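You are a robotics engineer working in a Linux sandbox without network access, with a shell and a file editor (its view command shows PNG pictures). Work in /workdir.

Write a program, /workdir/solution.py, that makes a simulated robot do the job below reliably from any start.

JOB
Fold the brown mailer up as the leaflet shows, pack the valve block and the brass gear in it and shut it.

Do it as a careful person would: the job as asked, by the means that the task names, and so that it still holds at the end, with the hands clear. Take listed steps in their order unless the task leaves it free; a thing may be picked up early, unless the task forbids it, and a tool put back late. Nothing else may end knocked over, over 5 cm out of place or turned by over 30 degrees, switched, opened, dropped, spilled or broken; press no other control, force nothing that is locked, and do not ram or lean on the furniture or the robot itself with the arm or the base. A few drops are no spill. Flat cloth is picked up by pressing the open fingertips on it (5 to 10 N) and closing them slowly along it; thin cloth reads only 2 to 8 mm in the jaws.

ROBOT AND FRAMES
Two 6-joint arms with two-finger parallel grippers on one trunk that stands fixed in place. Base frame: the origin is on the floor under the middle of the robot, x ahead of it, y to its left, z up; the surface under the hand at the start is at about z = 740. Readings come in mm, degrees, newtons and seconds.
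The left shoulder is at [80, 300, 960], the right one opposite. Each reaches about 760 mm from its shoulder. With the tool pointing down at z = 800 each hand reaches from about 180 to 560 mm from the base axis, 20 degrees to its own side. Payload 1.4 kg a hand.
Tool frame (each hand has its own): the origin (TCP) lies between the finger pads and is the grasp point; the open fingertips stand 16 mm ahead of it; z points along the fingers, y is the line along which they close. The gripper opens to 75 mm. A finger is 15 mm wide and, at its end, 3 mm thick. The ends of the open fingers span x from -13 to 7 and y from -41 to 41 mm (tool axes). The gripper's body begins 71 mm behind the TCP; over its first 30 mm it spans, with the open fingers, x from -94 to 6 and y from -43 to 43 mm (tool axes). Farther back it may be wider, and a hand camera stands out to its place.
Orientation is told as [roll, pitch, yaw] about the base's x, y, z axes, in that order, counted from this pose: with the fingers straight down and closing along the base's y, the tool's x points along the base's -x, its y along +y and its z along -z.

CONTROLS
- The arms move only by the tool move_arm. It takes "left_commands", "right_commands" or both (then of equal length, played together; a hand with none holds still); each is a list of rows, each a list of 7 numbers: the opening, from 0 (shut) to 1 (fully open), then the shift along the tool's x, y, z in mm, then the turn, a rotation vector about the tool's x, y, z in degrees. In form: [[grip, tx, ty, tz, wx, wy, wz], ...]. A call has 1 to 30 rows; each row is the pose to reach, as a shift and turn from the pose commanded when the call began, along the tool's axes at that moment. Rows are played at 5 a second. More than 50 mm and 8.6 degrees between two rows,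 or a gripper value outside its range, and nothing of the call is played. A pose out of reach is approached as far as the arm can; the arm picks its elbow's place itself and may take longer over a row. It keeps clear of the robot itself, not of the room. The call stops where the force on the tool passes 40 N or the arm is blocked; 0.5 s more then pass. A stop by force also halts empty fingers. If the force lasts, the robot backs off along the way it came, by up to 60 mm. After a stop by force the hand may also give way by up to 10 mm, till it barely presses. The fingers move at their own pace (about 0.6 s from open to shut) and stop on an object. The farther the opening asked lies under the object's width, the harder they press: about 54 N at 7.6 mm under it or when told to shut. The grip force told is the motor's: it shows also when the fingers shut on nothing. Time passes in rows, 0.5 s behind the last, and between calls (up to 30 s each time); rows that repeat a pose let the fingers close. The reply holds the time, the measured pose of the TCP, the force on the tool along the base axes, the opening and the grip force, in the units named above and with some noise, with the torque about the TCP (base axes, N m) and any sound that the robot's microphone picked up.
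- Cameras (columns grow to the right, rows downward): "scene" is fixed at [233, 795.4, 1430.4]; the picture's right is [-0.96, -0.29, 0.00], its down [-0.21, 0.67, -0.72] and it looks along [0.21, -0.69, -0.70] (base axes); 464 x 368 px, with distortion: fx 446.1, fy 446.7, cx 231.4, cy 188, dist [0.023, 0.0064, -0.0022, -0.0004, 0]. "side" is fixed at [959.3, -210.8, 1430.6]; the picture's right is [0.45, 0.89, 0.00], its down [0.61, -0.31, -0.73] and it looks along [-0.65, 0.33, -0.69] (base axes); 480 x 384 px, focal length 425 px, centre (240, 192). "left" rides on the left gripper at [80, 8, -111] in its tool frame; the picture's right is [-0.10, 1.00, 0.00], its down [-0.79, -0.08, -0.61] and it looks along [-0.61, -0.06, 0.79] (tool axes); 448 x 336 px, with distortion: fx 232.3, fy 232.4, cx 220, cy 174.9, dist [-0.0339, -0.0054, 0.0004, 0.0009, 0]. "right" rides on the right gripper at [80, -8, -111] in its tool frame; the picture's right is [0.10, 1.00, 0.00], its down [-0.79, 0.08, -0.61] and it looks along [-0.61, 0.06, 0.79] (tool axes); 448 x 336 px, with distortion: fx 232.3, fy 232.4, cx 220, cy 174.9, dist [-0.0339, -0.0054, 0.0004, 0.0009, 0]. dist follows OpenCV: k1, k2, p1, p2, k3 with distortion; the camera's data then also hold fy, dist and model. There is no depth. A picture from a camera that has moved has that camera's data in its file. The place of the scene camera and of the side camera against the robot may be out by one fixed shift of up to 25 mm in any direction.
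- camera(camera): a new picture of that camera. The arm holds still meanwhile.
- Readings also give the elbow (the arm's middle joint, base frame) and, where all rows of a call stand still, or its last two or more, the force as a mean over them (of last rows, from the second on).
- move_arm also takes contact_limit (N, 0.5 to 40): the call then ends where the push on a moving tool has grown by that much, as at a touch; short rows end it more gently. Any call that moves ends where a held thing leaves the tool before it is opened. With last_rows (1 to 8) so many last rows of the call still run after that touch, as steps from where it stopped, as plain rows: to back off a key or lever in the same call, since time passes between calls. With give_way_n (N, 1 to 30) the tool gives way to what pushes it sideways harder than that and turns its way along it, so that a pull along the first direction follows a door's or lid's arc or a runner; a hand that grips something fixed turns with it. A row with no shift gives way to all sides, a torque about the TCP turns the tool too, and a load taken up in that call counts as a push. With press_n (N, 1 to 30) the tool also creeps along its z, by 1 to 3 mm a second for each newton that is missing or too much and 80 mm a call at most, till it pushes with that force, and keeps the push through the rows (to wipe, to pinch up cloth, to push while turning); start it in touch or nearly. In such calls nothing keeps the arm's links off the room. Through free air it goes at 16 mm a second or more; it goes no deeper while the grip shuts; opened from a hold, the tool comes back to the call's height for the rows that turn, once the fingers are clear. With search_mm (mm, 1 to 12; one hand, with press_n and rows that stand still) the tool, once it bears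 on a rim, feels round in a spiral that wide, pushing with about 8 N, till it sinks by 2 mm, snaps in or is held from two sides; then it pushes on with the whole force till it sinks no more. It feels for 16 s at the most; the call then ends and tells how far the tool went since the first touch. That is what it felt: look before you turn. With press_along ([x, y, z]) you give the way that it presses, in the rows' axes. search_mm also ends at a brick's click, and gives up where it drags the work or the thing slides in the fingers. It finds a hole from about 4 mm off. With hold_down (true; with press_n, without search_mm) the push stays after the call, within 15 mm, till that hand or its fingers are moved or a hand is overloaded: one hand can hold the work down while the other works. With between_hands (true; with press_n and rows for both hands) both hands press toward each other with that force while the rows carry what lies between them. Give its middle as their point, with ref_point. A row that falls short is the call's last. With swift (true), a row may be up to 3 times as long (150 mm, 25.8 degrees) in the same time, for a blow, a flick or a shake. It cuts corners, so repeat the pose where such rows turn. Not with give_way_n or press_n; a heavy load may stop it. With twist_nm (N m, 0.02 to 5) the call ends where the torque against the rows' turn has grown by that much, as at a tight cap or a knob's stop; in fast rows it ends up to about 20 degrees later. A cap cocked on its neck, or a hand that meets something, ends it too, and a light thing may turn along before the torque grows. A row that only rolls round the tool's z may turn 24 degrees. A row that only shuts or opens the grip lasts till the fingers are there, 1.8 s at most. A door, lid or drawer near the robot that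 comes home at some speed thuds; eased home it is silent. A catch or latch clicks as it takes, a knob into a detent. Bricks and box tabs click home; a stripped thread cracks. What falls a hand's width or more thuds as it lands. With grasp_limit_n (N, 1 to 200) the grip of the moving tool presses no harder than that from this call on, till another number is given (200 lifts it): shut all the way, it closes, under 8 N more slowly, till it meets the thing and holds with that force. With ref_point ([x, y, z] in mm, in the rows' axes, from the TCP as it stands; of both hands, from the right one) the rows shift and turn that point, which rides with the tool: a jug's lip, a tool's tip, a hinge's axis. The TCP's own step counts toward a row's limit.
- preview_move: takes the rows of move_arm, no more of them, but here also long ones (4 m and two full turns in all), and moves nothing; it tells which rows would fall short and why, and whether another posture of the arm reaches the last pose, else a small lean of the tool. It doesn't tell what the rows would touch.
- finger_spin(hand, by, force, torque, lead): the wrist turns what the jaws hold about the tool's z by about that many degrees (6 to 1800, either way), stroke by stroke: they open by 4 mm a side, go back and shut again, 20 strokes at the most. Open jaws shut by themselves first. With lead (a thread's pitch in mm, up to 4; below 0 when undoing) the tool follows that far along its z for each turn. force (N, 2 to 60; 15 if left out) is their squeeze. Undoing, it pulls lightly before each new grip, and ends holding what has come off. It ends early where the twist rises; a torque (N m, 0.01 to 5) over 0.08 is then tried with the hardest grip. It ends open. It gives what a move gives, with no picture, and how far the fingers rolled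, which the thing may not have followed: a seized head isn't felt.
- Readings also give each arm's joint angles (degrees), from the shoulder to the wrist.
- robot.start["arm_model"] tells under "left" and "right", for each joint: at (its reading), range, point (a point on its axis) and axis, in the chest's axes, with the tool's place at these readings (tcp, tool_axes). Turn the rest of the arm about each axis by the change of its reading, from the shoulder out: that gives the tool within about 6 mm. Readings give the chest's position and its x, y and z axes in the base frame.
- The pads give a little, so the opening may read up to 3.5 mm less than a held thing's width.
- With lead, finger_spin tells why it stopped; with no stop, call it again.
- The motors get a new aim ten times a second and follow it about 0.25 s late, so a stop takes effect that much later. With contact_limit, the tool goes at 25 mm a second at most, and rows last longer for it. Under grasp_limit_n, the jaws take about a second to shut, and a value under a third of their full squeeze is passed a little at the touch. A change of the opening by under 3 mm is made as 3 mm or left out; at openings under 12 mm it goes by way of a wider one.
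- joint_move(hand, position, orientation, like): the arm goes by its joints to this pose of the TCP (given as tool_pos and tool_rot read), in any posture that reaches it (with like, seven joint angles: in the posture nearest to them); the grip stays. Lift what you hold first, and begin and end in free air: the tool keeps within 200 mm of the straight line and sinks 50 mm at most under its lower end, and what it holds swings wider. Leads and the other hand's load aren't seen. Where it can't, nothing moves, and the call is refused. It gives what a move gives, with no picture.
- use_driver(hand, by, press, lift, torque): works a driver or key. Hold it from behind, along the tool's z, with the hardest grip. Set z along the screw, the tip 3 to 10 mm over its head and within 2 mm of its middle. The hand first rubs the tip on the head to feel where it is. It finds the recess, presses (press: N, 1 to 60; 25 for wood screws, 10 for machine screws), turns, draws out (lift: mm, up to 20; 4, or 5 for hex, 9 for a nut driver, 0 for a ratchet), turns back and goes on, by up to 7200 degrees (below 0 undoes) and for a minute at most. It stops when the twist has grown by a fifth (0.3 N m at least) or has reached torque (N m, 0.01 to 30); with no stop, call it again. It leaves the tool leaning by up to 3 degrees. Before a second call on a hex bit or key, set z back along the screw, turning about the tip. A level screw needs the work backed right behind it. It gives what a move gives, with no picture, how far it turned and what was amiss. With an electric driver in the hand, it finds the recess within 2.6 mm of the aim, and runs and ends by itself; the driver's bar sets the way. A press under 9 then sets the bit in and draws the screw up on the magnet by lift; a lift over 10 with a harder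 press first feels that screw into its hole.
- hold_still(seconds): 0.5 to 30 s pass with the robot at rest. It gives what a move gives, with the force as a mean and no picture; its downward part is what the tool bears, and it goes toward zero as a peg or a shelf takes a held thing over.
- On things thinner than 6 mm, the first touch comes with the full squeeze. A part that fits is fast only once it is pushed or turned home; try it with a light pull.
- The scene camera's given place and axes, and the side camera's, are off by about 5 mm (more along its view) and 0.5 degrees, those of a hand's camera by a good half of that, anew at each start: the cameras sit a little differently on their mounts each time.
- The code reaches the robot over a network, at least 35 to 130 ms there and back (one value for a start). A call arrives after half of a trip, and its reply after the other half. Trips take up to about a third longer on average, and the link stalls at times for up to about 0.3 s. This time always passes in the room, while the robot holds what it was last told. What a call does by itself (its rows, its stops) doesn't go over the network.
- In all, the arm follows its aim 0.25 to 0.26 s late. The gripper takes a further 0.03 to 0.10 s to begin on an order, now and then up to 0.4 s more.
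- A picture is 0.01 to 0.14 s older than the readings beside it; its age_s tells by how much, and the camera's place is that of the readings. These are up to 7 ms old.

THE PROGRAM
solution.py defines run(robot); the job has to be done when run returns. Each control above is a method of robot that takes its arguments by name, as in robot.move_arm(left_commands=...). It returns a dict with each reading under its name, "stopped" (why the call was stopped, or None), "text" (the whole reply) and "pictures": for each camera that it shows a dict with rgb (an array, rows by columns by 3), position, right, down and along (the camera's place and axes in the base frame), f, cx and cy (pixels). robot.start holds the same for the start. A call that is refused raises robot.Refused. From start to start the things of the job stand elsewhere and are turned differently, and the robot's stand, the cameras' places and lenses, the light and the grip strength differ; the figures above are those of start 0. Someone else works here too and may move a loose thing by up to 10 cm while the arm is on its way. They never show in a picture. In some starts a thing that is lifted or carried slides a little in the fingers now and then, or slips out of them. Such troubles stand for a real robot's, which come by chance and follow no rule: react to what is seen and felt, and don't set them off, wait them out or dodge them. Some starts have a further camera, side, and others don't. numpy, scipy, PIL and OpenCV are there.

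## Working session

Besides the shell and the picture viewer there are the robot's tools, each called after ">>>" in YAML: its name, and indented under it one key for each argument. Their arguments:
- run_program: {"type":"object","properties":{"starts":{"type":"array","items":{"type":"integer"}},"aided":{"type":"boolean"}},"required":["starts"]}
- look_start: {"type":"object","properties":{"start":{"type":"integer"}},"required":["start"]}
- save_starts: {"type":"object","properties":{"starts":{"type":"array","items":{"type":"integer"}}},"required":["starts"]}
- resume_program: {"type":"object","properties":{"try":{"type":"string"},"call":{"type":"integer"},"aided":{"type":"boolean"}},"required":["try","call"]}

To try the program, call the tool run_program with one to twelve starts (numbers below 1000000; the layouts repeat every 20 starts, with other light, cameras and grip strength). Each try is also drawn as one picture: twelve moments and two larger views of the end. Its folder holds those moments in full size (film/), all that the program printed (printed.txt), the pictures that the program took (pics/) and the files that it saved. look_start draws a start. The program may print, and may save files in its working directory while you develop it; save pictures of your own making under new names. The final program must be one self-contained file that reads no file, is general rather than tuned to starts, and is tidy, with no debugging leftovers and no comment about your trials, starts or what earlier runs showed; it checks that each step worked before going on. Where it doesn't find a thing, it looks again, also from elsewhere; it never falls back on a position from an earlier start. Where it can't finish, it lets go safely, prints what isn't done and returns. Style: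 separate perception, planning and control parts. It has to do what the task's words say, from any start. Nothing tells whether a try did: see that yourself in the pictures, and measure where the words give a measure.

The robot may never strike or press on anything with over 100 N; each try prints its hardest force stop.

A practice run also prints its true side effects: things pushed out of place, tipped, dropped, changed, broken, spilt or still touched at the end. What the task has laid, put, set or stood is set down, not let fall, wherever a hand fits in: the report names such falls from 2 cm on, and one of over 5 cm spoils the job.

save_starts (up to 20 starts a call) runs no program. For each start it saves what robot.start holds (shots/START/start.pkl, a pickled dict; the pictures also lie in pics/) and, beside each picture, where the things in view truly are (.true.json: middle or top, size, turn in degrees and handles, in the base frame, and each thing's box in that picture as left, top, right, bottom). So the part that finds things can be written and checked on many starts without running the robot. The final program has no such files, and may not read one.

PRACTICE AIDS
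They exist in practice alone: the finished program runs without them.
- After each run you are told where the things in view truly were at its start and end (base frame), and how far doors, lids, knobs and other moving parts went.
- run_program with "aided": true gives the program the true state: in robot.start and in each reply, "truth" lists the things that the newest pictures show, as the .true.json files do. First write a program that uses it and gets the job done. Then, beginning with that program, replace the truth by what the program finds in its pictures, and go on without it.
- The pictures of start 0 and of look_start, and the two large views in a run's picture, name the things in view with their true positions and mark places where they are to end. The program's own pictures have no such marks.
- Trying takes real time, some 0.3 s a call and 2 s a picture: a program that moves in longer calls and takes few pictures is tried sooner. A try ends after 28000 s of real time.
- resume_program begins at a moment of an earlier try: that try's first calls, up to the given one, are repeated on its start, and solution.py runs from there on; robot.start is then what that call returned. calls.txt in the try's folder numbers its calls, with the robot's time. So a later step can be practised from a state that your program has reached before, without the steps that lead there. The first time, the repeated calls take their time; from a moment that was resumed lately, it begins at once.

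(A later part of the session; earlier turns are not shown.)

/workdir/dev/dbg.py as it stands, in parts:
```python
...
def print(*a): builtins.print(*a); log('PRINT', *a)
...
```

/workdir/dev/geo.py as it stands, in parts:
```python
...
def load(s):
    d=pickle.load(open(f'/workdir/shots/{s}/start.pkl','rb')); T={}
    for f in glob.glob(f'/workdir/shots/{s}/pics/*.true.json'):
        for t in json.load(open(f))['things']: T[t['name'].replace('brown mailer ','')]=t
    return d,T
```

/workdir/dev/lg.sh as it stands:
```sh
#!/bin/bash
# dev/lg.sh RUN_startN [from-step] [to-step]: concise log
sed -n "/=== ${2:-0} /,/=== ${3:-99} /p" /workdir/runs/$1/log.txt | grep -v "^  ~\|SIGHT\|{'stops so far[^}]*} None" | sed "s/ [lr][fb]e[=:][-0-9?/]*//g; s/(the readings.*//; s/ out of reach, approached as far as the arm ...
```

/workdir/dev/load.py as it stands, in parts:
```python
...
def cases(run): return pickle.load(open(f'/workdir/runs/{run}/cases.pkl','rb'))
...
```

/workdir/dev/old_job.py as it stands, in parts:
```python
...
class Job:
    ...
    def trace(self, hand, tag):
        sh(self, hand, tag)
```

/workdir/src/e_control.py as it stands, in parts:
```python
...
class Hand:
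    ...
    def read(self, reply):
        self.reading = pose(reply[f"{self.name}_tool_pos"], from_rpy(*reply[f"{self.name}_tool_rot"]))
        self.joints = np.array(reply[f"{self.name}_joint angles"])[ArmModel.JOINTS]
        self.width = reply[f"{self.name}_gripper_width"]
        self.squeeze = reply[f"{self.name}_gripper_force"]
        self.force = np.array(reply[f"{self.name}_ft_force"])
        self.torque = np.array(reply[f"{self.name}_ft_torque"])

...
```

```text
truly, parts that move: brown mailer left outer wall turns from 90 (shut) to 0 (open) degrees: -0 at the start, -0 to 90.4 on the way, 89.6 at the end; brown mailer left wall top turns from 90 (shut) to 0 (open) degrees: 0 at the start, 0 to 90.5 on the way, 89.1 at the end; brown mailer left front ear turns from 90 (shut) to 0 (open) degrees: -0 at the start, -75.3 to 172 on the way, 89.5 at the end; brown mailer left inner wall turns from 90 (shut) to 0 (open) degrees: 0 at the start, 0 to 106.9 on the way, 90.3 at the end; brown mailer left back ear turns from 90 (shut) to 0 (open) degrees: 0 at the start, 0 to 157.4 on the way, 89.5 at the end; brown mailer right outer wall turns from 90 (shut) to 0 (open) degrees: -0 at the start, -0.1 to 90.4 on the way, 89.6 at the end; brown mailer right wall top turns from 90 (shut) to 0 (open) degrees: 0 at the start, 0 to 96.1 on the way, 89.5 at the end; brown mailer front wall turns from 90 (shut) to 0 (open) degrees: 0 at the start, 0 to 160.5 on the way, 89.2 at the end
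locking the left side: stopped in row 5 (left hand): the force on the tool passed its limit at 40 N (the readings are from after the stop); the commanded pose is now the measured one
locking the left side: stopped in row 2 (left hand): the force on the tool passed its limit at 47 N (the readings are from after the stop); the commanded pose is now the measured one
359.2 -8.0 y3.0 t0 L=91 T=88?

start 4: the program ran to its end; ended at 262 s after 163 calls; force stops 0; side effects: none; picture: runs/091_start4/film.png
truly, at the start (base frame, mm): brown mailer middle [257.0, 134.0, 741.0], turned -85.0 degrees; valve block middle [409.0, 345.0, 748.0], turned -142.0 degrees; brown mailer inside top [261.0, 134.0, 743.0], turned -85.0 degrees; brass gear middle [310.0, -195.0, 748.0], turned 54.0 degrees; brown mailer right outer wall middle [268.0, 4.0, 741.0], turned to -0.0 degrees (shut 90.0, open 0.0); brown mailer right wall top middle [271.0, -30.0, 741.0], turned to 0.0 degrees (shut 90.0, open 0.0); brown mailer right inner wall middle [274.0, -64.0, 741.0], turned to 0.0 degrees (shut 90.0, open 0.0); brown mailer right back ear middle [354.0, 22.0, 741.0], turned to 0.0 degrees (shut 90.0, open 0.0); brown mailer right front ear middle [181.0, 7.0, 741.0], turned to -0.0 degrees (shut 90.0, open 0.0); brown mailer left inner wall middle [240.0, 332.0, 741.0], turned to 0.0 degrees (shut 90.0, open 0.0); brown mailer left wall top middle [243.0, 298.0, 741.0], turned to 0.0 degrees (shut 90.0, open 0.0); brown mailer left outer wall middle [246.0, 263.0, 741.0], turned to -0.0 degrees (shut 90.0, open 0.0); brown mailer left back ear middle [333.0, 261.0, 741.0], turned to 0.0 degrees (shut 90.0, open 0.0); brown mailer back wall middle [345.0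, 141.0, 741.0], turned to -0.0 degrees (shut 90.0, open 0.0); brown mailer front wall middle [170.0, 126.0, 741.0], turned to 0.0 degrees (shut 90.0, open 0.0); brown mailer right lid wing middle [441.0, 39.0, 741.0], turned to 0.0 degrees (shut 90.0, open 0.0)
truly, at the end (base frame, mm): brown mailer middle [310.0, 7.0, 742.0], turned -93.0 degrees; valve block middle [432.0, 394.0, 748.0], turned 180.0 degrees; brown mailer inside top [314.0, 6.0, 743.0], turned -93.0 degrees; brass gear middle [422.0, -394.0, 748.0], turned -6.0 degrees; brown mailer left inner wall middle [320.0, 205.0, 742.0], turned to 0.0 degrees (shut 90.0, open 0.0); brown mailer right inner wall middle [300.0, -192.0, 742.0], turned to 0.0 degrees (shut 90.0, open 0.0); brown mailer left wall top middle [318.0, 171.0, 742.0], turned to 0.0 degrees (shut 90.0, open 0.0); brown mailer right wall top middle [302.0, -158.0, 742.0], turned to 0.0 degrees (shut 90.0, open 0.0); brown mailer left outer wall middle [316.0, 136.0, 742.0], turned to 0.0 degrees (shut 90.0, open 0.0); brown mailer right outer wall middle [303.0, -123.0, 742.0], turned to 0.0 degrees (shut 90.0, open 0.0); brown mailer left front ear middle [229.0, 131.0, 742.0], turned to 0.0 degrees (shut 90.0, open 0.0); brown mailer right back ear middle [390.0, -118.0, 742.0], turned to 0.0 degrees (shut 90.0, open 0.0); brown mailer left back ear middle [403.0, 122.0, 742.0], turned to 0.0 degrees (shut 90.0, open 0.0); brown mailer right front ear middle [217.0, -109.0, 742.0], turned to 0.0 degrees (shut 90.0, open 0.0); brown mailer right lid wing middle [479.0, -112.0, 742.0], turned to 0.0 degrees (shut 90.0, open 0.0); brown mailer left lid wing middle [490.0, 108.0, 742.0], turned to 0.0 degrees (shut 90.0, open 0.0)
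truly, parts that move: brown mailer right outer wall turns from 90 (shut) to 0 (open) degrees: -0 at the start, -0 to -0 on the way, 0 at the end; brown mailer right wall top turns from 90 (shut) to 0 (open) degrees: 0 at the start, 0 to 0 on the way, 0 at the end; brown mailer right inner wall turns from 90 (shut) to 0 (open) degrees: 0 at the start, 0 to 0 on the way, 0 at the end; brown mailer right back ear turns from 90 (shut) to 0 (open) degrees: 0 at the start, 0 to 0 on the way, 0 at the end; brown mailer right front ear turns from 90 (shut) to 0 (open) degrees: -0 at the start, -0 to -0 on the way, 0 at the end; brown mailer left inner wall turns from 90 (shut) to 0 (open) degrees: 0 at the start, 0 to 0 on the way, 0 at the end; brown mailer left wall top turns from 90 (shut) to 0 (open) degrees: 0 at the start, 0 to 0 on the way, 0 at the end; brown mailer left outer wall turns from 90 (shut) to 0 (open) degrees: -0 at the start, -0 to -0 on the way, 0 at the end
STOPPED 2 sliding the mailer into reach
309.9 6.7 y-2.9 t0

start 6: the program ran to its end; ended at 1306 s after 583 calls; force stops 0; side effects: none; picture: runs/091_start6/film.png
truly, at the start (base frame, mm): brown mailer middle [320.0, -43.0, 741.0], turned -105.0 degrees; valve block middle [473.0, 177.0, 748.0], turned -116.0 degrees; brown mailer inside top [324.0, -44.0, 743.0], turned -105.0 degrees; brass gear middle [479.0, -339.0, 748.0], turned -164.0 degrees; brown mailer right inner wall middle [267.0, -235.0, 741.0], turned to 0.0 degrees (shut 90.0, open 0.0); brown mailer left inner wall middle [373.0, 149.0, 741.0], turned to 0.0 degrees (shut 90.0, open 0.0); brown mailer right wall top middle [276.0, -202.0, 741.0], turned to 0.0 degrees (shut 90.0, open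 0.0); brown mailer left wall top middle [364.0, 116.0, 741.0], turned to 0.0 degrees (shut 90.0, open 0.0); brown mailer right outer wall middle [286.0, -168.0, 741.0], turned to -0.0 degrees (shut 90.0, open 0.0); brown mailer left front ear middle [268.0, 96.0, 741.0], turned to -0.0 degrees (shut 90.0, open 0.0); brown mailer right back ear middle [372.0, -181.0, 741.0], turned to 0.0 degrees (shut 90.0, open 0.0); brown mailer left outer wall middle [355.0, 83.0, 741.0], turned to -0.0 degrees (shut 90.0, open 0.0); brown mailer right front ear middle [205.0, -135.0, 741.0], turned to -0.0 degrees (shut 90.0, open 0.0)
truly, at the end (base frame, mm): brown mailer middle [368.0, -2.0, 741.0], turned -86.0 degrees; valve block middle [367.0, 34.0, 751.0], turned -176.0 degrees; brown mailer inside top [372.0, -2.0, 743.0], turned -86.0 degrees; brass gear middle [367.0, -35.0, 751.0], turned 170.0 degrees; brown mailer right wall top middle [376.0, -97.0, 805.0], turned to 88.6 degrees (shut 90.0, open 0.0); brown mailer left wall top middle [361.0, 93.0, 805.0], turned to 88.6 degrees (shut 90.0, open 0.0); brown mailer right front ear middle [344.0, -100.0, 772.0], turned to 89.5 degrees (shut 90.0, open 0.0); brown mailer right outer wall middle [376.0, -101.0, 773.0], turned to 89.6 degrees (shut 90.0, open 0.0); brown mailer left outer wall middle [361.0, 96.0, 773.0], turned to 89.6 degrees (shut 90.0, open 0.0); brown mailer left front ear middle [329.0, 90.0, 772.0], turned to 89.5 degrees (shut 90.0, open 0.0); brown mailer right inner wall middle [375.0, -94.0, 774.0], turned to 90.7 degrees (shut 90.0, open 0.0); brown mailer right lid wing middle [376.0, -89.0, 779.0], turned to 91.4 degrees (shut 90.0, open 0.0); brown mailer left inner wall middle [361.0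, 89.0, 774.0], turned to 90.7 degrees (shut 90.0, open 0.0); brown mailer left lid wing middle [363.0, 84.0, 779.0], turned to 90.5 degrees (shut 90.0, open 0.0); brown mailer left back ear middle [392.0, 95.0, 771.0], turned to 89.5 degrees (shut 90.0, open 0.0); brown mailer right back ear middle [406.0, -95.0, 771.0], turned to 89.5 degrees (shut 90.0, open 0.0)
truly, parts that move: brown mailer right inner wall turns from 90 (shut) to 0 (open) degrees: 0 at the start, 0 to 107.1 on the way, 90.7 at the end; brown mailer left inner wall turns from 90 (shut) to 0 (open) degrees: 0 at the start, 0 to 107.8 on the way, 90.7 at the end; brown mailer right wall top turns from 90 (shut) to 0 (open) degrees: 0 at the start, 0 to 95.9 on the way, 88.6 at the end; brown mailer left wall top turns from 90 (shut) to 0 (open) degrees: 0 at the start, 0 to 96.5 on the way, 88.6 at the end; brown mailer right outer wall turns from 90 (shut) to 0 (open) degrees: -0 at the start, -0 to 90.4 on the way, 89.6 at the end; brown mailer left front ear turns from 90 (shut) to 0 (open) degrees: -0 at the start, -75.6 to 172 on the way, 89.5 at the end; brown mailer right back ear turns from 90 (shut) to 0 (open) degrees: 0 at the start, -1 to 170.6 on the way, 89.5 at the end; brown mailer left outer wall turns from 90 (shut) to 0 (open) degrees: -0 at the start, -0 to 90.4 on the way, 89.6 at the end
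368.4 -2.2 y4.4 t0 L=91? T=88?

start 8: the program ran to its end; ended at 1215 s after 556 calls; force stops 1, the hardest at 40 N; side effects: none; picture: runs/091_start8/film.png
truly, at the start (base frame, mm): brown mailer middle [285.0, 58.0, 741.0], turned -87.0 degrees; valve block middle [407.0, 328.0, 748.0], turned -51.0 degrees; brown mailer inside top [289.0, 58.0, 743.0], turned -87.0 degrees; brass gear middle [493.0, -237.0, 748.0], turned -172.0 degrees; brown mailer right wall top middle [295.0, -107.0, 741.0], turned to 0.0 degrees (shut 90.0, open 0.0); brown mailer right outer wall middle [293.0, -72.0, 741.0], turned to -0.0 degrees (shut 90.0, open 0.0); brown mailer right inner wall middle [297.0, -141.0, 741.0], turned to 0.0 degrees (shut 90.0, open 0.0); brown mailer right back ear middle [379.0, -57.0, 741.0], turned to 0.0 degrees (shut 90.0, open 0.0); brown mailer right front ear middle [206.0, -67.0, 741.0], turned to -0.0 degrees (shut 90.0, open 0.0); brown mailer right lid wing middle [466.0, -42.0, 741.0], turned to 0.0 degrees (shut 90.0, open 0.0); brown mailer back wall middle [373.0, 63.0, 741.0], turned to -0.0 degrees (shut 90.0, open 0.0); brown mailer front wall middle [198.0, 53.0, 741.0], turned to 0.0 degrees (shut 90.0, open 0.0); brown mailer lid middle [459.0, 68.0, 741.0], turned to -0.0 degrees (shut 90.0, open 0.0); brown mailer tuck flap middle [542.0, 73.0, 741.0], turned to -0.0 degrees (shut 90.0, open 0.0); brown mailer left back ear middle [365.0, 183.0, 741.0], turned to 0.0 degrees (shut 90.0, open 0.0); brown mailer left outer wall middle [278.0, 188.0, 741.0], turned to -0.0 degrees (shut 90.0, open 0.0)
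truly, at the end (base frame, mm): brown mailer middle [358.0, 0.0, 741.0], turned -86.0 degrees; valve block middle [352.0, 38.0, 751.0], turned 4.0 degrees; brown mailer inside top [362.0, 0.0, 743.0], turned -86.0 degrees; brass gear middle [358.0, -33.0, 751.0], turned 164.0 degrees; brown mailer left wall top middle [351.0, 95.0, 804.0], turned to 91.4 degrees (shut 90.0, open 0.0); brown mailer right wall top middle [365.0, -95.0, 805.0], turned to 90.3 degrees (shut 90.0, open 0.0); brown mailer right front ear middle [333.0, -97.0, 772.0], turned to 89.5 degrees (shut 90.0, open 0.0); brown mailer left outer wall middle [350.0, 98.0, 773.0], turned to 89.6 degrees (shut 90.0, open 0.0); brown mailer right outer wall middle [365.0, -98.0, 773.0], turned to 89.6 degrees (shut 90.0, open 0.0); brown mailer left front ear middle [319.0, 92.0, 772.0], turned to 89.5 degrees (shut 90.0, open 0.0); brown mailer left lid wing middle [352.0, 87.0, 779.0], turned to 89.0 degrees (shut 90.0, open 0.0); brown mailer left inner wall middle [351.0, 91.0, 773.0], turned to 88.0 degrees (shut 90.0, open 0.0); brown mailer right inner wall middle [365.0, -91.0, 773.0], turned to 89.1 degrees (shut 90.0, open 0.0); brown mailer right lid wing middle [365.0, -87.0, 779.0], turned to 89.1 degrees (shut 90.0, open 0.0); brown mailer left back ear middle [381.0, 97.0, 771.0], turned to 89.5 degrees (shut 90.0, open 0.0); brown mailer right back ear middle [396.0, -93.0, 771.0], turned to 89.5 degrees (shut 90.0, open 0.0)
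truly, parts that move: brown mailer right wall top turns from 90 (shut) to 0 (open) degrees: 0 at the start, 0 to 97.2 on the way, 90.3 at the end; brown mailer right outer wall turns from 90 (shut) to 0 (open) degrees: -0 at the start, -0 to 90.4 on the way, 89.6 at the end; brown mailer right inner wall turns from 90 (shut) to 0 (open) degrees: 0 at the start, 0 to 107.3 on the way, 89.1 at the end; brown mailer right back ear turns from 90 (shut) to 0 (open) degrees: 0 at the start, -0.9 to 169.8 on the way, 89.5 at the end; brown mailer right front ear turns from 90 (shut) to 0 (open) degrees: -0 at the start, -75 to 172 on the way, 89.5 at the end; brown mailer right lid wing turns from 90 (shut) to 0 (open) degrees: 0 at the start, 0 to 172 on the way, 89.1 at the end; brown mailer back wall turns from 90 (shut) to 0 (open) degrees: -0 at the start, -0 to 91.2 on the way, 91.2 at the end; brown mailer front wall turns from 90 (shut) to 0 (open) degrees: 0 at the start, 0 to 160.3 on the way, 89.2 at the end
locking the left side: stopped in row 2 (left hand): the force on the tool passed its limit at 40 N (the readings are from after the stop); the commanded pose is now the measured one
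357.6 0.0 y4.3 t0 L=91? T=88?

start 14: the program ran to its end; ended at 1304 s after 603 calls; force stops 0; side effects: none; picture: runs/091_start14/film.png
truly, at the start (base frame, mm): brown mailer middle [300.0, 126.0, 741.0], turned -103.0 degrees; valve block middle [460.0, 272.0, 748.0], turned 169.0 degrees; brown mailer inside top [304.0, 125.0, 743.0], turned -103.0 degrees; brass gear middle [510.0, -121.0, 748.0], turned -79.0 degrees; brown mailer right wall top middle [264.0, -34.0, 741.0], turned to 0.0 degrees (shut 90.0, open 0.0); brown mailer right inner wall middle [256.0, -68.0, 741.0], turned to 0.0 degrees (shut 90.0, open 0.0); brown mailer right outer wall middle [272.0, -1.0, 741.0], turned to -0.0 degrees (shut 90.0, open 0.0); brown mailer right back ear middle [358.0, -10.0, 741.0], turned to 0.0 degrees (shut 90.0, open 0.0); brown mailer right front ear middle [189.0, 28.0, 741.0], turned to -0.0 degrees (shut 90.0, open 0.0); brown mailer left outer wall middle [329.0, 253.0, 741.0], turned to -0.0 degrees (shut 90.0, open 0.0); brown mailer left wall top middle [337.0, 287.0, 741.0], turned to 0.0 degrees (shut 90.0, open 0.0); brown mailer left back ear middle [411.0, 224.0, 741.0], turned to 0.0 degrees (shut 90.0, open 0.0); brown mailer left front ear middle [242.0, 262.0, 741.0], turned to -0.0 degrees (shut 90.0, open 0.0); brown mailer left inner wall middle [344.0, 320.0, 741.0], turned to 0.0 degrees (shut 90.0, open 0.0); brown mailer back wall middle [386.0, 107.0, 741.0], turned to -0.0 degrees (shut 90.0, open 0.0); brown mailer right lid wing middle [446.0, -20.0, 741.0], turned to 0.0 degrees (shut 90.0, open 0.0)
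truly, at the end (base frame, mm): brown mailer middle [370.0, -5.0, 741.0], turned -85.0 degrees; valve block middle [364.0, 30.0, 751.0], turned -175.0 degrees; brown mailer inside top [374.0, -4.0, 743.0], turned -85.0 degrees; brown mailer right wall top middle [379.0, -99.0, 805.0], turned to 90.1 degrees (shut 90.0, open 0.0); brown mailer left wall top middle [362.0, 90.0, 805.0], turned to 89.6 degrees (shut 90.0, open 0.0); brown mailer right outer wall middle [379.0, -103.0, 773.0], turned to 89.6 degrees (shut 90.0, open 0.0); brown mailer left outer wall middle [362.0, 94.0, 773.0], turned to 89.6 degrees (shut 90.0, open 0.0); brown mailer left front ear middle [330.0, 87.0, 772.0], turned to 89.5 degrees (shut 90.0, open 0.0); brown mailer right inner wall middle [378.0, -96.0, 774.0], turned to 89.3 degrees (shut 90.0, open 0.0); brown mailer right lid wing middle [379.0, -91.0, 779.0], turned to 90.4 degrees (shut 90.0, open 0.0); brown mailer left inner wall middle [362.0, 87.0, 774.0], turned to 89.8 degrees (shut 90.0, open 0.0); brown mailer left lid wing middle [363.0, 82.0, 779.0], turned to 89.4 degrees (shut 90.0, open 0.0); brown mailer left back ear middle [393.0, 93.0, 771.0], turned to 89.5 degrees (shut 90.0, open 0.0); brown mailer right back ear middle [409.0, -97.0, 771.0], turned to 89.5 degrees (shut 90.0, open 0.0); brown mailer lid middle [371.0, -4.0, 802.0], turned to 91.2 degrees (shut 90.0, open 0.0); brown mailer front wall middle [314.0, -10.0, 773.0], turned to 89.2 degrees (shut 90.0, open 0.0)
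truly, parts that move: brown mailer right wall top turns from 90 (shut) to 0 (open) degrees: 0 at the start, 0 to 96.9 on the way, 90.1 at the end; brown mailer right inner wall turns from 90 (shut) to 0 (open) degrees: 0 at the start, 0 to 107.3 on the way, 89.3 at the end; brown mailer right outer wall turns from 90 (shut) to 0 (open) degrees: -0 at the start, -0 to 90.3 on the way, 89.6 at the end; brown mailer right back ear turns from 90 (shut) to 0 (open) degrees: 0 at the start, -1.1 to 170.3 on the way, 89.5 at the end; brown mailer right front ear turns from 90 (shut) to 0 (open) degrees: -0 at the start, -74.9 to 172 on the way, 89.5 at the end; brown mailer left outer wall turns from 90 (shut) to 0 (open) degrees: -0 at the start, -0 to 90.4 on the way, 89.6 at the end; brown mailer left wall top turns from 90 (shut) to 0 (open) degrees: 0 at the start, 0 to 96.8 on the way, 89.6 at the end; brown mailer left back ear turns from 90 (shut) to 0 (open) degrees: 0 at the start, 0 to 159 on the way, 89.5 at the end
370.4 -4.8 y5.0 t0 L=91 T=88?
```

```bash
cd /workdir && cp -r src dev/src_091; dev/lg.sh 091_start4; dev/lg.sh 091_start3 3
```

```text
=== 0 finding the mailer call 0 t=0
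survey err [-0.8 -0.4  0.3] 128.0 632.0 (-466.0, 646.0)
=== 1 making room call 43 t=70
=== 2 back wall call 81 t=122
#95 t=149 SEE0 297.9 40.0 y-5.2 t0  | err [-1.3 -0.   0.2]  0.70 1s
#108 t=172 SEE1 306.2 14.9 y-3.6 t0  | err [-1.3 -0.5  0.3]  0.70 1s
#121 t=194 SEE2 307.4 12.0 y-3.2 t0  | err [-1.1 -0.6  0.1]  0.68 1s
#134 t=216 SEE3 308.9 9.5 y-2.8 t0  | err [-1.2 -0.3  0. ]  0.68 1s
#147 t=238 SEE4 309.9 7.0 y-2.9 t0  | err [-1.9 -0.3  0.2]  0.67 1s
#160 t=260 SEE5 309.9 6.7 y-2.9 t0  | err [-1.2 -0.5  0.1]  0.71 1s
PRINT STOPPED 2 sliding the mailer into reach
PRINT 309.9 6.7 y-2.9 t0 
=== 3 front wall call 136 t=254
#152 t=284 SEE4 361.0 0.3 y0.6 t0 B=40? | err [-1.4  0.2 -0.3] B:33/40 0.57 1s
  #156 EXTRA act:1920>lift_edge:1457 {} stopped in row 16 (right hand):  at 40 N 
PRINT raising the front wall: stopped in row 16 (right hand):  at 40 N 
#174 t=327 SEE5 360.6 0.4 y0.3 t0 B=34? | err [-1.1  0.1 -0.1]  0.57 6s
#189 t=361 SEE6 359.4 2.8 y0.3 t0 F=33 B=34 | err [-1.2  2.3 -0.2] F:38/33 L:-5/-0 0.59 3s
#209 t=402 SEE7 359.2 3.6 y0.6 t0 F=91 B=34 | err [-1.4  2.  -0.6] L:-9/-0 0.67 9s
=== 4 back wall upright call 209 t=402
#227 t=432 SEE8 310.2 -1.0 y0.0 t0 F=87? B=33? | err [-0.9  0.8 -0.2]  0.63 1s
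#243 t=482 SEE9 309.8 -0.4 y0.1 t0 F=87 B=58 lo=-5? rr=2 | err [-0.5  2.9 -0.2] lo:4/-5 0.59 6s
=== 5 left ears call 243 t=482
#261 t=513 SEE10 380.8 -4.4 y0.6 t0 F=89? B=56? | err [-1.  -0.1 -0.5]  0.61 1s
#275 t=551 SEE11 381.2 -4.2 y0.6 t0 F=89 B=44 | err [-0.7  2.2 -0.2]  0.62 6s
#288 t=585 SEE12 381.2 -3.8 y0.6 t0 F=80 B=44 | err [-0.8  2.4 -0.3]  0.58 6s
=== 6 right ears call 288 t=585
#305 t=628 SEE13 381.4 -3.8 y0.3 t0 F=80 B=44 | err [ 0.1 -1.7 -0.4]  0.61 6s
#318 t=664 SEE14 381.6 -4.0 y0.2 t0 F=73 B=44 | err [-0.  -2.6 -0.4]  0.64 7s
=== 7 front wall upright call 318 t=664
#329 t=688 SEE15 381.6 -4.2 y0.3 t0 F=92 B=44 | err [-0.1 -2.4 -0.3]  0.68 3s
=== 8 left side call 329 t=688
#347 t=731 SEE16 382.4 -4.0 y0.2 t0 F=92 B=44 lo=16 lr=5? | err [-0.9  3.1 -0.2] 0.68 6s
  #361 EXTRA act:1979>roll_side:1538 {} stopped in row 6 (left hand):  at 43 N 
PRINT locking the left side: stopped in row 6 (left hand):  at 43 N 
#379 t=811 SEE17 383.4 -12.0 y-0.9 t0 F=91? B=57? lo=49 lr=50 li=17 | err [-0.7 -0.5 -0.2] lr:59/50 li:11/17 0.67 23s
  #390 EXTRA act:1979>roll_side:1538 {} stopped in row 9 (left hand): the held thing left the tool; the commanded pose is now the measured one
  #395 EXTRA act:1981>seat_side:1544 {} stopped in row 12 (left hand): the held thing left the tool; the commanded pose is now the measured one
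  #421 EXTRA act:1981>seat_side:1553 {} stopped in row 2 (left hand):  at 52 N 
PRINT locking the left side: stopped in row 2 (left hand):  at 52 N 
#439 t=950 SEE18 388.2 -12.4 y-6.7 t0 F=92? B=56? L=-13? lo=12 lr=67 li=49 lw=30 | err [10.2  1.3 -3.5] F:98/92 B:63/56 L:7/-13 lw:2/30 lr:59/67 li:86
#460 t=1001 SEE19 388.2 -12.4 y-6.7 t0 F=92? B=56? L=-13? lo=12 lr=67 li=49 lw=30 | err [ 37.5  -1.8 -11.3] B:69/56 lw:2/30 lo:75/12 li:26/49 0.17 47s
PRINT STOPPED 8 the mailer was lost from sight
PRINT 388.2 -12.4 y-6.7 t0 F=92? B=56? L=-13? lo=12 lr=67 li=49 lw=30
```

```bash
cd /workdir && grep "slide_blank" runs/091_start4/trace.txt | cut -c1-220 | head -9; grep "^15[3-6] " runs/091_start3/trace.txt | cut -c1-220; awk '$1>=348 && $1<=363' runs/091_start3/trace.txt | cut -c1-230;  echo; for s in 2 8; do dev/lg.sh 091_start$s 8 9 | grep -v PRINT; done; dev/lg.sh 091_start19 10 11| grep -v PRINT
```

```text
82 slide_blank:1443 l at=128,125,20 err=-2.8,1.6,0.7 ff=0,0,0 P=-0,1,-2 F=2 w=0 | r at=128,-125,22 err=-2.5,-1.1,0.2 ff=0,0,0 P=0,1,-1 F=1 w=0
83 slide_blank:1443 l at=171,-36,-0 err=-2.2,3.1,1.8 ff=0,0,0 P=4,-3,-2 F=5 w=0 | r at=154,-237,2 err=-2.5,3.6,1.9 ff=0,0,0 P=1,-0,-0 F=1 w=0 >> x=297 y=43 yaw=-5
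84 slide_blank:1443 l at=179,-39,10 err=-2.1,-0.6,-1.4 ff=0,0,0 P=-4,3,2 F=6 w=0 | r at=159,-259,12 err=-1.3,2.8,0.2 ff=0,0,0 P=0,-0,2 F=2 w=0 >> y=40
85 slide_blank:1443 l at=184,-25,90 err=1.2,-1.7,-2.5 ff=0,0,0 P=-0,0,2 F=2 w=0 | r at=162,-274,92 err=2.1,3.0,0.6 ff=0,0,0 P=-1,-1,1 F=2 w=0
96 slide_blank:1443 l at=128,125,19 err=-2.0,1.4,-0.1 ff=0,0,0 P=1,0,-1 F=1 w=0 | r at=128,-125,22 err=-2.6,-1.3,0.9 ff=0,0,0 P=1,1,-2 F=2 w=0
97 slide_blank:1443 l at=134,83,9 err=-1.6,2.4,-1.1 ff=0,0,0 P=-4,2,2 F=6 w=0 | r at=154,-138,12 err=-1.2,3.3,1.2 ff=0,0,0 P=-4,-2,1 F=5 w=0 >> x=306 y=15
98 slide_blank:1443 l at=137,97,89 err=3.5,0.6,-1.2 ff=0,0,0 P=-0,0,2 F=2 w=0 | r at=159,-152,92 err=1.4,3.4,0.5 ff=0,0,0 P=-0,-1,1 F=2 w=0
109 slide_blank:1443 l at=128,125,20 err=-1.1,1.0,1.0 ff=0,0,0 P=1,0,-1 F=1 w=0 | r at=128,-125,22 err=-3.2,-0.7,1.0 ff=0,0,0 P=1,-0,-1 F=1 w=0
110 slide_blank:1443 l at=127,104,10 err=-1.3,1.4,-1.2 ff=0,0,0 P=-3,2,1 F=4 w=0 | r at=140,-117,12 err=-0.7,0.4,-0.1 ff=0,0,0 P=-2,-1,2 F=3 w=0 >> y=12
153 hold:1386 r at=39,1,14 err=-2.9,-1.4,-0.6 ff=0,0,0 P=1,0,-1 F=2 w=0 >> B=34
154 hold:1387 r at=36,8,5 err=-2.5,-1.7,-4.9 ff=0,0,-16 P=-1,4,-24 F=26 w=0 >> 
155 lift_edge:1456 l at=-125,24,20 err=-3.0,7.3,0.5 ff=0,0,0 P=0,1,-2 F=2 w=52 | r at=36,8,5 err=-2.7,-1.8,-5.0 ff=0,0,-16 P=-2,4,-23 F=25 w=0 >> 
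156 lift_edge:1457 l at=-119,24,2 err=2.9,5.8,-0.7 ff=15,-0,0 P=3,-1,-1 F=3 w=52 | r at=36,8,5 err=-6.6,0.7,-0.9 ff=-8,0,-16 P=2,4,-8 F=9 w=0
348 let_go:1393 r at=0,-48,14 err=-2.8,-3.7,-6.1 ff=0,0,0 P=-3,-1,2 F=4 w=0
349 let_go:1394 r at=-28,-68,97 err=1.1,0.3,-5.0 ff=0,0,0 P=-3,-1,1 F=3 w=0
350 rest:1371 r at=-70,-297,184 err=2.8,1.9,1.7 ff=0,0,0 P=0,0,2 F=3 w=0
351 hold_back_wall:1513 r at=22,-95,91 err=0.3,0.1,-5.3 ff=0,0,0 P=3,2,1 F=4 w=40
352 hold_back_wall:1514 r at=56,-95,51 err=-1.9,-1.3,-4.8 ff=0,0,0 P=5,2,0 F=6 w=40
353 hold_back_wall:1515 r at=56,-95,51 err=-3.1,-0.8,-4.5 ff=0,0,0 P=5,2,0 F=6 w=2
354 turn_back_wall:1519 r at=29,-95,42 err=-2.9,-2.4,-9.0 ff=0,0,-12 P=-1,-2,-12 F=12 w=2 >> B=78
355 raise_side:1529 l at=-7,243,27 err=-4.0,1.7,2.1 ff=0,0,0 P=1,-1,-1 F=2 w=0 | r at=29,-95,42 err=-2.5,-2.2,-9.0 ff=0,0,-12 P=1,-1,-12 F=13 w=2
356 raise_side:1530 l at=0,94,106 err=-1.0,-9.7,6.7 ff=0,-6,-2 P=0,-2,-3 F=3 w=23 | r at=29,-95,42 err=-2.9,2.0,-8.3 ff=-0,5,-12 P=-1,2,-11 F=10 w=2 >> x=379 yaw=3 lbe=90 lo=90 lr=12 li=6 rbe=93
357 turn_back_wall:1519 r at=19,-95,35 err=-3.0,-2.8,-7.8 ff=0,0,-12 P=-2,-1,-10 F=15 w=2 >> B=89
358 roll_side:1538 l at=-0,60,80 err=-5.6,2.0,-4.3 ff=0,-2,-6 P=2,-1,-3 F=3 w=60 | r at=19,-95,35 err=-2.8,1.1,-7.0 ff=-0,1,-12 P=-1,1,-9 F=13 w=2 >> x=376 lo=87 lr=71 li=12
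359 roll_side:1538 l at=-0,58,69 err=-1.4,4.7,-2.1 ff=0,-0,-6 P=10,-10,-19 F=24 w=46 | r at=19,-95,35 err=-3.4,-4.5,-8.5 ff=0,0,-12 P=-4,-1,-6 F=10 w=2 >> x=377 y=-7 lo=84 lr=82
360 roll_side:1538 l at=0,58,59 err=5.1,0.1,6.6 ff=0,-0,-6 P=9,-9,-22 F=26 w=46 | r at=19,-95,35 err=-3.2,-7.8,-8.1 ff=-0,0,-12 P=-5,-2,-2 F=11 w=2 >> x=382 y=-10 yaw=-1
361 roll_side:1538 l at=-0,81,32 err=9.2,-14.5,25.1 ff=0,-2,-2 P=-1,2,-1 F=3 w=40 | r at=19,-95,35 err=0.4,-8.5,-5.6 ff=-0,2,-12 P=-2,0,-2 F=5 w=2 >> x=384 lr=85 li=30
362 back_off:1421 l at=9,77,55 err=-1.1,1.1,-0.4 ff=0,0,0 P=-1,1,0 F=2 w=21 | r at=20,-103,29 err=0.5,-0.8,0.2 ff=0,0,0 P=-3,0,1 F=4 w=2 >> y=-12 lo=90 lr=99 li=34
363 edge_away:1414 l at=9,77,55 err=0.1,-0.5,0.9 ff=0,0,0 P=-2,2,1 F=3 w=33 >> lo=86 lr=90 li=27

=== 8 left side call 285 t=640
#303 t=684 SEE15 376.2 -1.8 y0.0 t0 F=92 B=43 lo=12 lr=12? | err [-0.1  3.3  0.1] 0.69 5s
  #317 EXTRA act:1979>roll_side:1538 {} stopped in row 5 (left hand):  at 40 N 
#335 t=766 SEE16 385.4 -7.4 y-2.6 t0 F=92? B=58? lo=49 lr=43 li=7 | err [ 0.  -1.1 -0.3] lr:23/43 li:34/7 0.65 22s
#350 t=792 SEE17 371.6 -2.0 y-1.3 t0 F=91? B=56? lo=48 lr=43 li=7 | err [-0.2 -1.  -0.1] lr:17/43 li:39/7 0.65 2s
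  #370 EXTRA act:1981>seat_side:1553 {} stopped in row 2 (left hand):  at 47 N 
#388 t=888 SEE18 378.6 -0.8 y-5.5 t0 F=83? B=83? lo=90 lr=76 li=103 lw=30 | err [-0.1  0.5 -0.2] F:92/83 lw:1/30 lr:62/76 li:112/103 0.56 24s
=== 9 right side call 388 t=888
=== 8 left side call 306 t=645
#324 t=688 SEE15 379.2 -3.2 y-0.0 t0 F=92 B=43 lo=14 lr=11? | err [0.8 3.2 0.2] 0.60 5s
  #342 EXTRA act:1981>seat_side:1550 {'heard': 'click, click'} None
  #346 EXTRA act:1981>seat_side:1553 {} stopped in row 2 (left hand):  at 40 N 
#364 t=785 SEE16 382.8 -0.4 y-1.3 t0 F=91? B=88? lo=90 lr=91 li=88 | err [ 0.2 -1.1  0.1] lr:80/91 li:111/88 0.54 25s
=== 9 right side call 364 t=785
=== 10 gear call 386 t=883
  #390 EXTRA reach_for:1813>straddle:1568 {} stopped in row 5 (right hand):  at 51 N 
#404 t=907 SEE19 381.4 4.2 y0.1 t0 rr=84 ri=95 | err [-0.5  3.  -0.1] lo:94/90 lr:108/90 li:77/90 rr:106/84 ri:87/95 0.58 2s
#427 t=942 SEE20 381.4 4.4 y0.3 t0 rr=84 ri=95 | err [-0.4  2.5 -0.2] lr:105/90 li:80/90 rr:102/84 ri:91/95 0.60 2s
#432 PEEK right valve block 0.00 [214.1 412.3   8. ] brass gear 1.06 [ -1.6 -30.4  11. ]
=== 11 valve block call 432 t=949
```

```bash
cd /workdir && cat > dev/st.py <<'EOF'
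import re,glob,sys
def rows(run):
    st={}
    for l in open(run+'/trace.txt'):
        if '>>' in l:
            for kv in l.split('>>')[1].split():
                k,v=kv.split('='); st[k]=float(v)
        p=l.split()
        if len(p)<3: continue
        hs={}
        for m in re.finditer(r'([lr]) at=(\S+) err=(\S+) ff=(\S+) P=(\S+) F=(\S+) w=(\S+)',l):
            f=lambda s:[float(x) for x in s.split(',')]
            hs[m[1]]=dict(at=f(m[2]),err=f(m[3]),ff=f(m[4]),P=f(m[5]),F=float(m[6]),w=float(m[7]))
        yield int(p[0]),p[1].split(':')[0],p[2],hs,dict(st)
def runs(*pre): return [r for p in pre for r in sorted(glob.glob(f'/workdir/runs/{p}_start*'),key=lambda r:int(r.split('start')[-1]))]
EOF
python3 - <<'EOF'
exec(open('dev/st.py').read())
for r in runs('085','091'):
    out={}
    for n,name,h,hs,st in rows(r):
        if name=='roll_side':
            out.setdefault(h,[]).append((hs[h],st))
    s=r.split('/')[-1]
    for h,v in out.items():
        st=v[0][1]
        s+=f" | {h} F={st.get('F'):.0f} B={st.get('B'):.0f} L={st.get('L',0):.0f} o={st.get(h+'o'):.0f} eu={v[0][0]['err'][0]:.0f} "+','.join(f"{x[0]['F']:.0f}" for x in v[:4])+f" Pu={v[min(1,len(v)-1)][0]['P'][0]:.0f}"
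    if out: print(s)
EOF
ls runs/091_start3; grep -E "^ *(35[6-9]|36[01])\b" runs/091_start3/calls.txt | cut -c1-200
```

```text
085_start5 | l F=92 B=90 L=1 o=87 eu=-7 4,5,5,11 Pu=2 | r F=92 B=90 L=1 o=88 eu=-9 4,6,6,8 Pu=1
085_start7 | l F=92 B=90 L=2 o=90 eu=-8 4,3,5,6 Pu=-1 | r F=92 B=90 L=2 o=88 eu=-9 5,5,5,6 Pu=1
085_start9 | l F=92 B=83 L=25 o=90 eu=-6 3,3,5,9 Pu=1 | r F=90 B=87 L=20 o=62 eu=-4 3,19,28,7 Pu=7
085_start12 | l F=92 B=88 L=2 o=90 eu=-8 4,7,6,7 Pu=3 | r F=92 B=88 L=2 o=90 eu=-9 4,3,5,9 Pu=1
085_start13 | l F=92 B=90 L=2 o=90 eu=-7 2,20,26,9 Pu=8 | r F=92 B=90 L=2 o=90 eu=-6 4,3,5,7 Pu=1
085_start18 | l F=92 B=90 L=2 o=90 eu=-6 3,3,5,10 Pu=2 | r F=92 B=90 L=2 o=88 eu=-7 3,4,5,5 Pu=2
085_start19 | l F=92 B=89 L=2 o=90 eu=-12 3,3,5,10 Pu=2 | r F=92 B=89 L=-1 o=87 eu=-9 4,5,7 Pu=0
091_start0 | l F=92 B=85 L=5 o=86 eu=-7 4,9,9,2 Pu=3 | r F=92 B=89 L=5 o=86 eu=-9 4,3,5,5 Pu=1
091_start1 | l F=92 B=88 L=1 o=88 eu=-6 4,18,27,12 Pu=7 | r F=92 B=91 L=1 o=88 eu=-7 4,4,4,5 Pu=-1
calls.txt
cases.pkl
film
film.png
items.pkl
log.txt
pics
printed.txt
s1.pkl
s2.pkl
s3.pkl
s4.pkl
s5.pkl
s6.pkl
s7.pkl
s8.pkl
solution.py
trace.txt
356 755.0 s move_arm
357 756.8 s move_arm
358 759.4 s move_arm
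359 761.1 s move_arm
360 762.3 s move_arm
361 764.0 s move_armTraceback (most recent call last):
  File "<stdin>", line 10, in <module>
TypeError: unsupported format string passed to NoneType.__format__
```

```bash
cd /workdir && sed -i 's/    st={}/    from collections import defaultdict; st=defaultdict(float)/; s/hs,dict(st)/hs,st.copy()/' dev/st.py && python3 - <<'EOF'
exec(open('dev/st.py').read())
for r in runs('091'):
    out={}
    for n,name,h,hs,st in rows(r):
        if name=='roll_side':
            out.setdefault(h,[]).append((hs[h],st))
    s=r.split('/')[-1]
    for h,v in out.items():
        st=v[0][1]; s2=v[min(2,len(v)-1)][1]; s3=v[min(3,len(v)-1)][1]
        s+=f" | {h} F={st['F']:.0f},{s2['F']:.0f},{s3['F']:.0f} B={st['B']:.0f} fe={st[h+'fe']:.0f} be={st[h+'be']:.0f} ori={s2[h+'o']:.0f},{s2[h+'r']:.0f},{s2[h+'i']:.0f} "+','.join(f"{x[0]['F']:.0f}" for x in v[:4])
    if out: print(s)
EOF
python3 - <<'EOF'
import pickle,glob
for s in (3,2,1,9,13,16,19,0,6,8,14):
    cs=pickle.load(open(f'/workdir/runs/091_start{s}/cases.pkl','rb'))
    print(s,[f"{c['step']}:F={c['angles']['front']:.1f},B={c['angles']['back']:.1f},lfe={c['angles']['left front ear']:.0f},rfe={c['angles']['right front ear']:.0f}" for c in cs if c['step'] in (7,8)][:3])
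EOF
```

```text
091_start0 | l F=92,92,92 B=85 fe=91 be=89 ori=86,81,26 4,9,9,2 | r F=92,92,92 B=89 fe=91 be=89 ori=86,79,43 4,3,5,5
091_start1 | l F=92,92,92 B=88 fe=90 be=91 ori=88,80,12 4,18,27,12 | r F=92,92,92 B=91 fe=88 be=88 ori=88,91,25 4,4,4,5
091_start2 | l F=92,92,92 B=91 fe=91 be=91 ori=85,81,16 4,20,25,8 | r F=91,91,91 B=87 fe=75 be=86 ori=0,15,0 3,2,3,3
091_start3 | l F=92,92,92 B=89 fe=90 be=90 ori=84,82,12 3,24,26,3
091_start6 | l F=92,92,92 B=90 fe=91 be=91 ori=86,81,12 4,19,27,8 | r F=92,92,92 B=90 fe=88 be=90 ori=87,95,23 4,4,6,9
091_start8 | l F=92,92,92 B=89 fe=91 be=91 ori=90,97,21 4,3,4,11 | r F=92,92,92 B=89 fe=91 be=89 ori=84,82,37 4,4,5,5
091_start9 | l F=92,92,92 B=90 fe=91 be=91 ori=85,82,12 4,20,26,5 | r F=88,88,88 B=90 fe=88 be=90 ori=84,86,30 4,6,4,6
091_start13 | l F=92,92,92 B=89 fe=91 be=91 ori=90,72,21 5,23,26,12 | r F=92,92,92 B=89 fe=88 be=88 ori=87,94,25 4,4,4,8
091_start14 | l F=92,92,92 B=89 fe=91 be=91 ori=86,89,26 4,5,5,10 | r F=92,92,92 B=89 fe=91 be=89 ori=88,95,24 5,4,4,7
091_start16 | l F=92,92,92 B=90 fe=90 be=91 ori=85,84,33 3,5,5,10 | r F=92,92,92 B=90 fe=91 be=88 ori=86,87,27 4,4,5,6
091_start19 | l F=92,92,92 B=90 fe=91 be=91 ori=86,92,26 3,4,5,7 | r F=92,92,92 B=90 fe=91 be=89 ori=83,78,42 3,5,5,10
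3 ['7:F=91.8,B=43.5,lfe=90,rfe=92', '8:F=91.8,B=43.6,lfe=90,rfe=92', '8:F=91.3,B=57.2,lfe=90,rfe=91']
2 ['7:F=92.4,B=43.1,lfe=91,rfe=91', '8:F=92.4,B=43.1,lfe=91,rfe=91', '8:F=92.3,B=57.6,lfe=91,rfe=90']
1 ['7:F=92.4,B=41.7,lfe=90,rfe=91', '8:F=92.4,B=41.7,lfe=90,rfe=91', '8:F=91.2,B=90.9,lfe=90,rfe=88']
9 ['7:F=92.4,B=42.3,lfe=91,rfe=91', '8:F=92.4,B=42.3,lfe=91,rfe=91', '8:F=88.1,B=91.0,lfe=90,rfe=86']
13 ['7:F=92.4,B=41.2,lfe=91,rfe=91', '8:F=92.4,B=41.3,lfe=91,rfe=91', '8:F=91.2,B=90.8,lfe=90,rfe=88']
16 ['7:F=92.0,B=42.8,lfe=90,rfe=90', '8:F=92.0,B=42.9,lfe=90,rfe=90', '8:F=91.2,B=91.0,lfe=90,rfe=88']
19 ['7:F=91.3,B=42.7,lfe=91,rfe=91', '8:F=91.2,B=42.8,lfe=91,rfe=91', '8:F=91.2,B=91.0,lfe=90,rfe=90']
0 ['7:F=91.0,B=37.1,lfe=91,rfe=91', '8:F=91.0,B=37.2,lfe=91,rfe=91', '8:F=91.2,B=88.9,lfe=90,rfe=89']
6 ['7:F=92.4,B=42.7,lfe=91,rfe=91', '8:F=92.4,B=42.7,lfe=91,rfe=91', '8:F=91.1,B=91.2,lfe=90,rfe=87']
8 ['7:F=91.9,B=42.5,lfe=91,rfe=91', '8:F=91.9,B=42.6,lfe=91,rfe=91', '8:F=91.2,B=88.3,lfe=90,rfe=91']
14 ['7:F=91.7,B=41.2,lfe=91,rfe=91', '8:F=91.7,B=41.2,lfe=91,rfe=91', '8:F=91.2,B=90.7,lfe=90,rfe=90']
```

```bash
cd /workdir && python3 - <<'EOF'
exec(open('dev/st.py').read())
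for r in runs('091'):
    v=[(hs[h],st) for n,name,h,hs,st in rows(r) if name=='nudge_front_wall']
    if v: print(r[-7:], ' ; '.join(f"at={x['at']} err={x['err']} P={x['P']} F={st['F']:.0f} x={st['x']:.0f} t={st['tilt']}" for x,st in v[1:2]))
EOF
grep -h "nudge" runs/091_start{2,0,19}/log.txt; cat dev/load.py
```

```text
_start0 at=[-56.0, -60.0, 51.0] err=[-0.9, 1.5, 1.6] P=[4.0, 0.0, -0.0] F=92 x=379 t=0.0
_start1 at=[-56.0, -60.0, 51.0] err=[-0.9, 2.7, 0.0] P=[5.0, 1.0, -2.0] F=92 x=380 t=0.0
_start2 at=[-56.0, -60.0, 51.0] err=[0.0, 3.3, 2.4] P=[5.0, 2.0, -3.0] F=92 x=376 t=0.0
_start3 at=[-56.0, -60.0, 51.0] err=[-2.1, -0.6, -3.5] P=[5.0, 0.0, -2.0] F=92 x=381 t=0.0
_start6 at=[-56.0, -60.0, 51.0] err=[-0.8, 3.2, 1.6] P=[6.0, 1.0, -3.0] F=92 x=380 t=0.0
_start8 at=[-56.0, -60.0, 51.0] err=[-0.5, 2.8, 0.5] P=[4.0, 3.0, -1.0] F=92 x=378 t=0.0
_start9 at=[-56.0, -60.0, 51.0] err=[-1.6, 2.6, 1.4] P=[6.0, 1.0, -3.0] F=92 x=369 t=0.0
start13 at=[-56.0, -60.0, 51.0] err=[-0.4, 2.9, 0.1] P=[4.0, 0.0, -2.0] F=92 x=379 t=0.0
start14 at=[-56.0, -60.0, 51.0] err=[-0.8, 2.5, 0.5] P=[6.0, 2.0, -4.0] F=92 x=378 t=0.0
start16 at=[-56.0, -60.0, 51.0] err=[0.2, 2.6, 1.7] P=[5.0, 1.0, -3.0] F=92 x=380 t=0.0
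start19 at=[-56.0, -60.0, 51.0] err=[-0.7, 0.8, 1.2] P=[6.0, 1.0, -3.0] F=92 x=377 t=0.0
  ~275 nudge_front_wall:1492 F=23,2 w=0,0 
  ~276 nudge_front_wall:1493 F=24,5 w=0,0 F=92
  ~277 nudge_front_wall:1494 F=25,3 w=0,0 
  ~303 nudge_front_wall:1492 F=23,2 w=0,0 
  ~304 nudge_front_wall:1493 F=24,4 w=0,0 F=92
  ~305 nudge_front_wall:1494 F=24,3 w=0,0 
  ~278 nudge_front_wall:1492 F=26,2 w=0,0 
  ~279 nudge_front_wall:1493 F=24,6 w=0,0 F=92
  ~280 nudge_front_wall:1494 F=20,2 w=0,0 
exec(open('/workdir/dev/chk.py').read())
def entries(run): return pickle.load(open(f'/workdir/runs/{run}/views.pkl','rb'))
def view_of(e):
    v=View({**e['picture'],'rgb':cv2.imdecode(e['picture']['rgb'],1)},e['hand'],e['joints']); v.pose=e['pose']; v.hidden=cv2.imdecode(e['hidden'],0); return v
def sheet(ims,cols,scale=1,name='dev/t.png'):
    ims=[cv2.resize(np.ascontiguousarray(i),None,fx=scale,fy=scale,interpolation=cv2.INTER_AREA if scale<1 else cv2.INTER_LINEAR) for i in ims]
    ims=[i if i.ndim==3 else np.dstack([i]*3) for i in ims]; ims+=[ims[0]*0]*(-len(ims)%cols)
    cv2.imwrite('/workdir/'+name,np.vstack([np.hstack(ims[i:i+cols]) for i in range(0,len(ims),cols)])[...,::-1])
RUNS=[f'078_start{k}' for k in (0,3,7,9,11,12,13,16,18,19)]

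class _U(pickle.Unpickler):
    def find_class(s, m, n): return globals()[n] if m == 'sol' else super().find_class(m, n)
def state(run,k): return _U(open(f'/workdir/runs/{run}/s{k}.pkl','rb')).load()
def cases(run): return pickle.load(open(f'/workdir/runs/{run}/cases.pkl','rb'))
def cview(e):
    v=view_of(e); v.balance(e['colour']); return v
def table_of(d):
    t=Table.__new__(Table); vars(t).update(d); return t
```

```bash
cd /workdir && sed -n '/^class Tracker/,/^class Table/p' src/c_perception.py; grep -n "^def \|^class " src/c_perception.py
```

```text
class Tracker:
    """Fits the mailer's place and crease angles to pictures."""

    def __init__(self, views):
        self.views = views

    def cover(self, poses):
        """Pixels of card less pixels of anything else, within the silhouette."""
        corners = np.vstack([apply(m, outline) for m, outline in zip(poses, OUTLINES.values())])
        ends, total = np.cumsum([len(outline) for outline in OUTLINES.values()]), 0.0
        for view in self.views:
            shape = np.zeros_like(view.hidden)
            for polygon in np.split(np.clip(view.project(corners)[0] * 8, -3e4, 3e4).astype(np.int32), ends[:-1]):
                cv2.fillPoly(shape, [polygon], 1, shift=3)
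            total += view.cardness[shape > view.hidden].sum()
        return float(total)

    def evidence(self, poses):
        """For each panel, the pixels of border that should show, and how many of these do."""
        due, shown = np.zeros((2, len(poses)))
        for view in self.views:
            edges = Edges(view, poses)
            if len(edges.index):
                due += np.bincount(EDGE_PANEL[edges.index], edges.length, len(poses))
                shown += np.bincount(EDGE_PANEL[edges.index], edges.length * edges.steps(1.5)[1], len(poses))
        return due, shown

    def score(self, mailer):
        poses = mailer.stacked()
        due, shown = self.evidence(poses)
        return 0.12 * self.cover(poses) + shown.sum() - 0.45 * due.sum()

    def shifted(self, mailer, steps):
        """Climbs to the place nearby where the silhouette fits best."""
        best = self.cover(mailer.stacked())
        for step in steps:
            for _ in range(10):
                trials = [mailer.moved(step * sign * axis * (1, 1, 0.4)) for axis in np.eye(3) for sign in (1, -1)]
                covers = [self.cover(trial.stacked()) for trial in trials]
                if max(covers) <= best:
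                    break
                best, mailer = max(covers), trials[int(np.argmax(covers))]
        return mailer

    def scanned(self, mailer, crease):
        """The mailer with that angle of one crease which fits best."""
        angles = np.r_[mailer.angles[crease], np.arange(-64 if "ear" in crease else -8, 136, 4)]
        return max((mailer.folded({crease: angle}) for angle in angles),
                   key=lambda trial: self.score(trial) - 0.1 * abs(trial.angles[crease] - mailer.angles[crease]))

    def refined(self, mailer, spread):
        """Least squares on the panels' borders; spread tells how far each crease may give."""
        stiffness, moved = 1 / np.r_[20, 20, 10, [spread[name] for name in CREASES]] ** 2, 0
        for reach in (6, 4, 3, 2.5, 2.5):
            poses = mailer.stacked()
            points = edge_points(poses)
            nudged = np.array([edge_points(mailer.moved(0.1 * change).stacked()) for change in np.eye(len(stiffness))])
            information, pull = np.diag(stiffness), -stiffness * moved
            for view in self.views:
                edges = Edges(view, poses)
                if len(edges.index):
                    offsets, clarity = edges.steps(reach)
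                    jac = ((view.project(nudged[:, edges.index])[0] - view.project(points[edges.index])[0]) * edges.normals).sum(2) / 0.1
                    weights = clarity ** 2 * np.where(edges.free, 1, 0.5) * edges.length / (1 + (3 * offsets / reach) ** 2) / 10
                    information, pull = information + (jac * weights) @ jac.T, pull + (jac * weights) @ offsets
            change = np.linalg.solve(information, pull)
            mailer, moved = mailer.moved(change), moved + change
        return mailer

    def fit(self, guesses, loose, spread):
        """The best fit from several guesses; the loose creases may stand at any angle."""
        fits = []
        for mailer in guesses:
            mailer = self.shifted(mailer, (12, 4))
            for _ in range(2):
                for crease in loose:
                    mailer = self.scanned(mailer, crease)
                mailer = self.refined(mailer, {**spread, **dict.fromkeys(loose, 20)})
            fits.append(mailer)
        return max(fits, key=self.score)

    def agreement(self, mailer):
        """The share of the mailer's borders that shows where it should."""
        due, shown = self.evidence(mailer.stacked())
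        return shown.sum() / (due.sum() + 100)
9:class View:
70:def _edge_samples():
84:def _panel_map():
92:def panel_at(points):
105:def first_hits(poses, origin, rays):
115:def edge_points(poses):
120:def find_steps(view, image, pixels, normals, reach, either_way=False):
136:class Edges:
171:def mosaic(views, layer):
183:def find_blank(views):
198:def card_colour(views, frame):
206:class Table:
232:def _coloured(view, item, least):
236:def share_in_box(view, item, frame):
244:def _overlap(view, item, frame, hull):
251:def find_item(view, item, table):
275:class Sighting:
310:def calibrate(calibrations, frame, sightings):
337:class Tracker:
```

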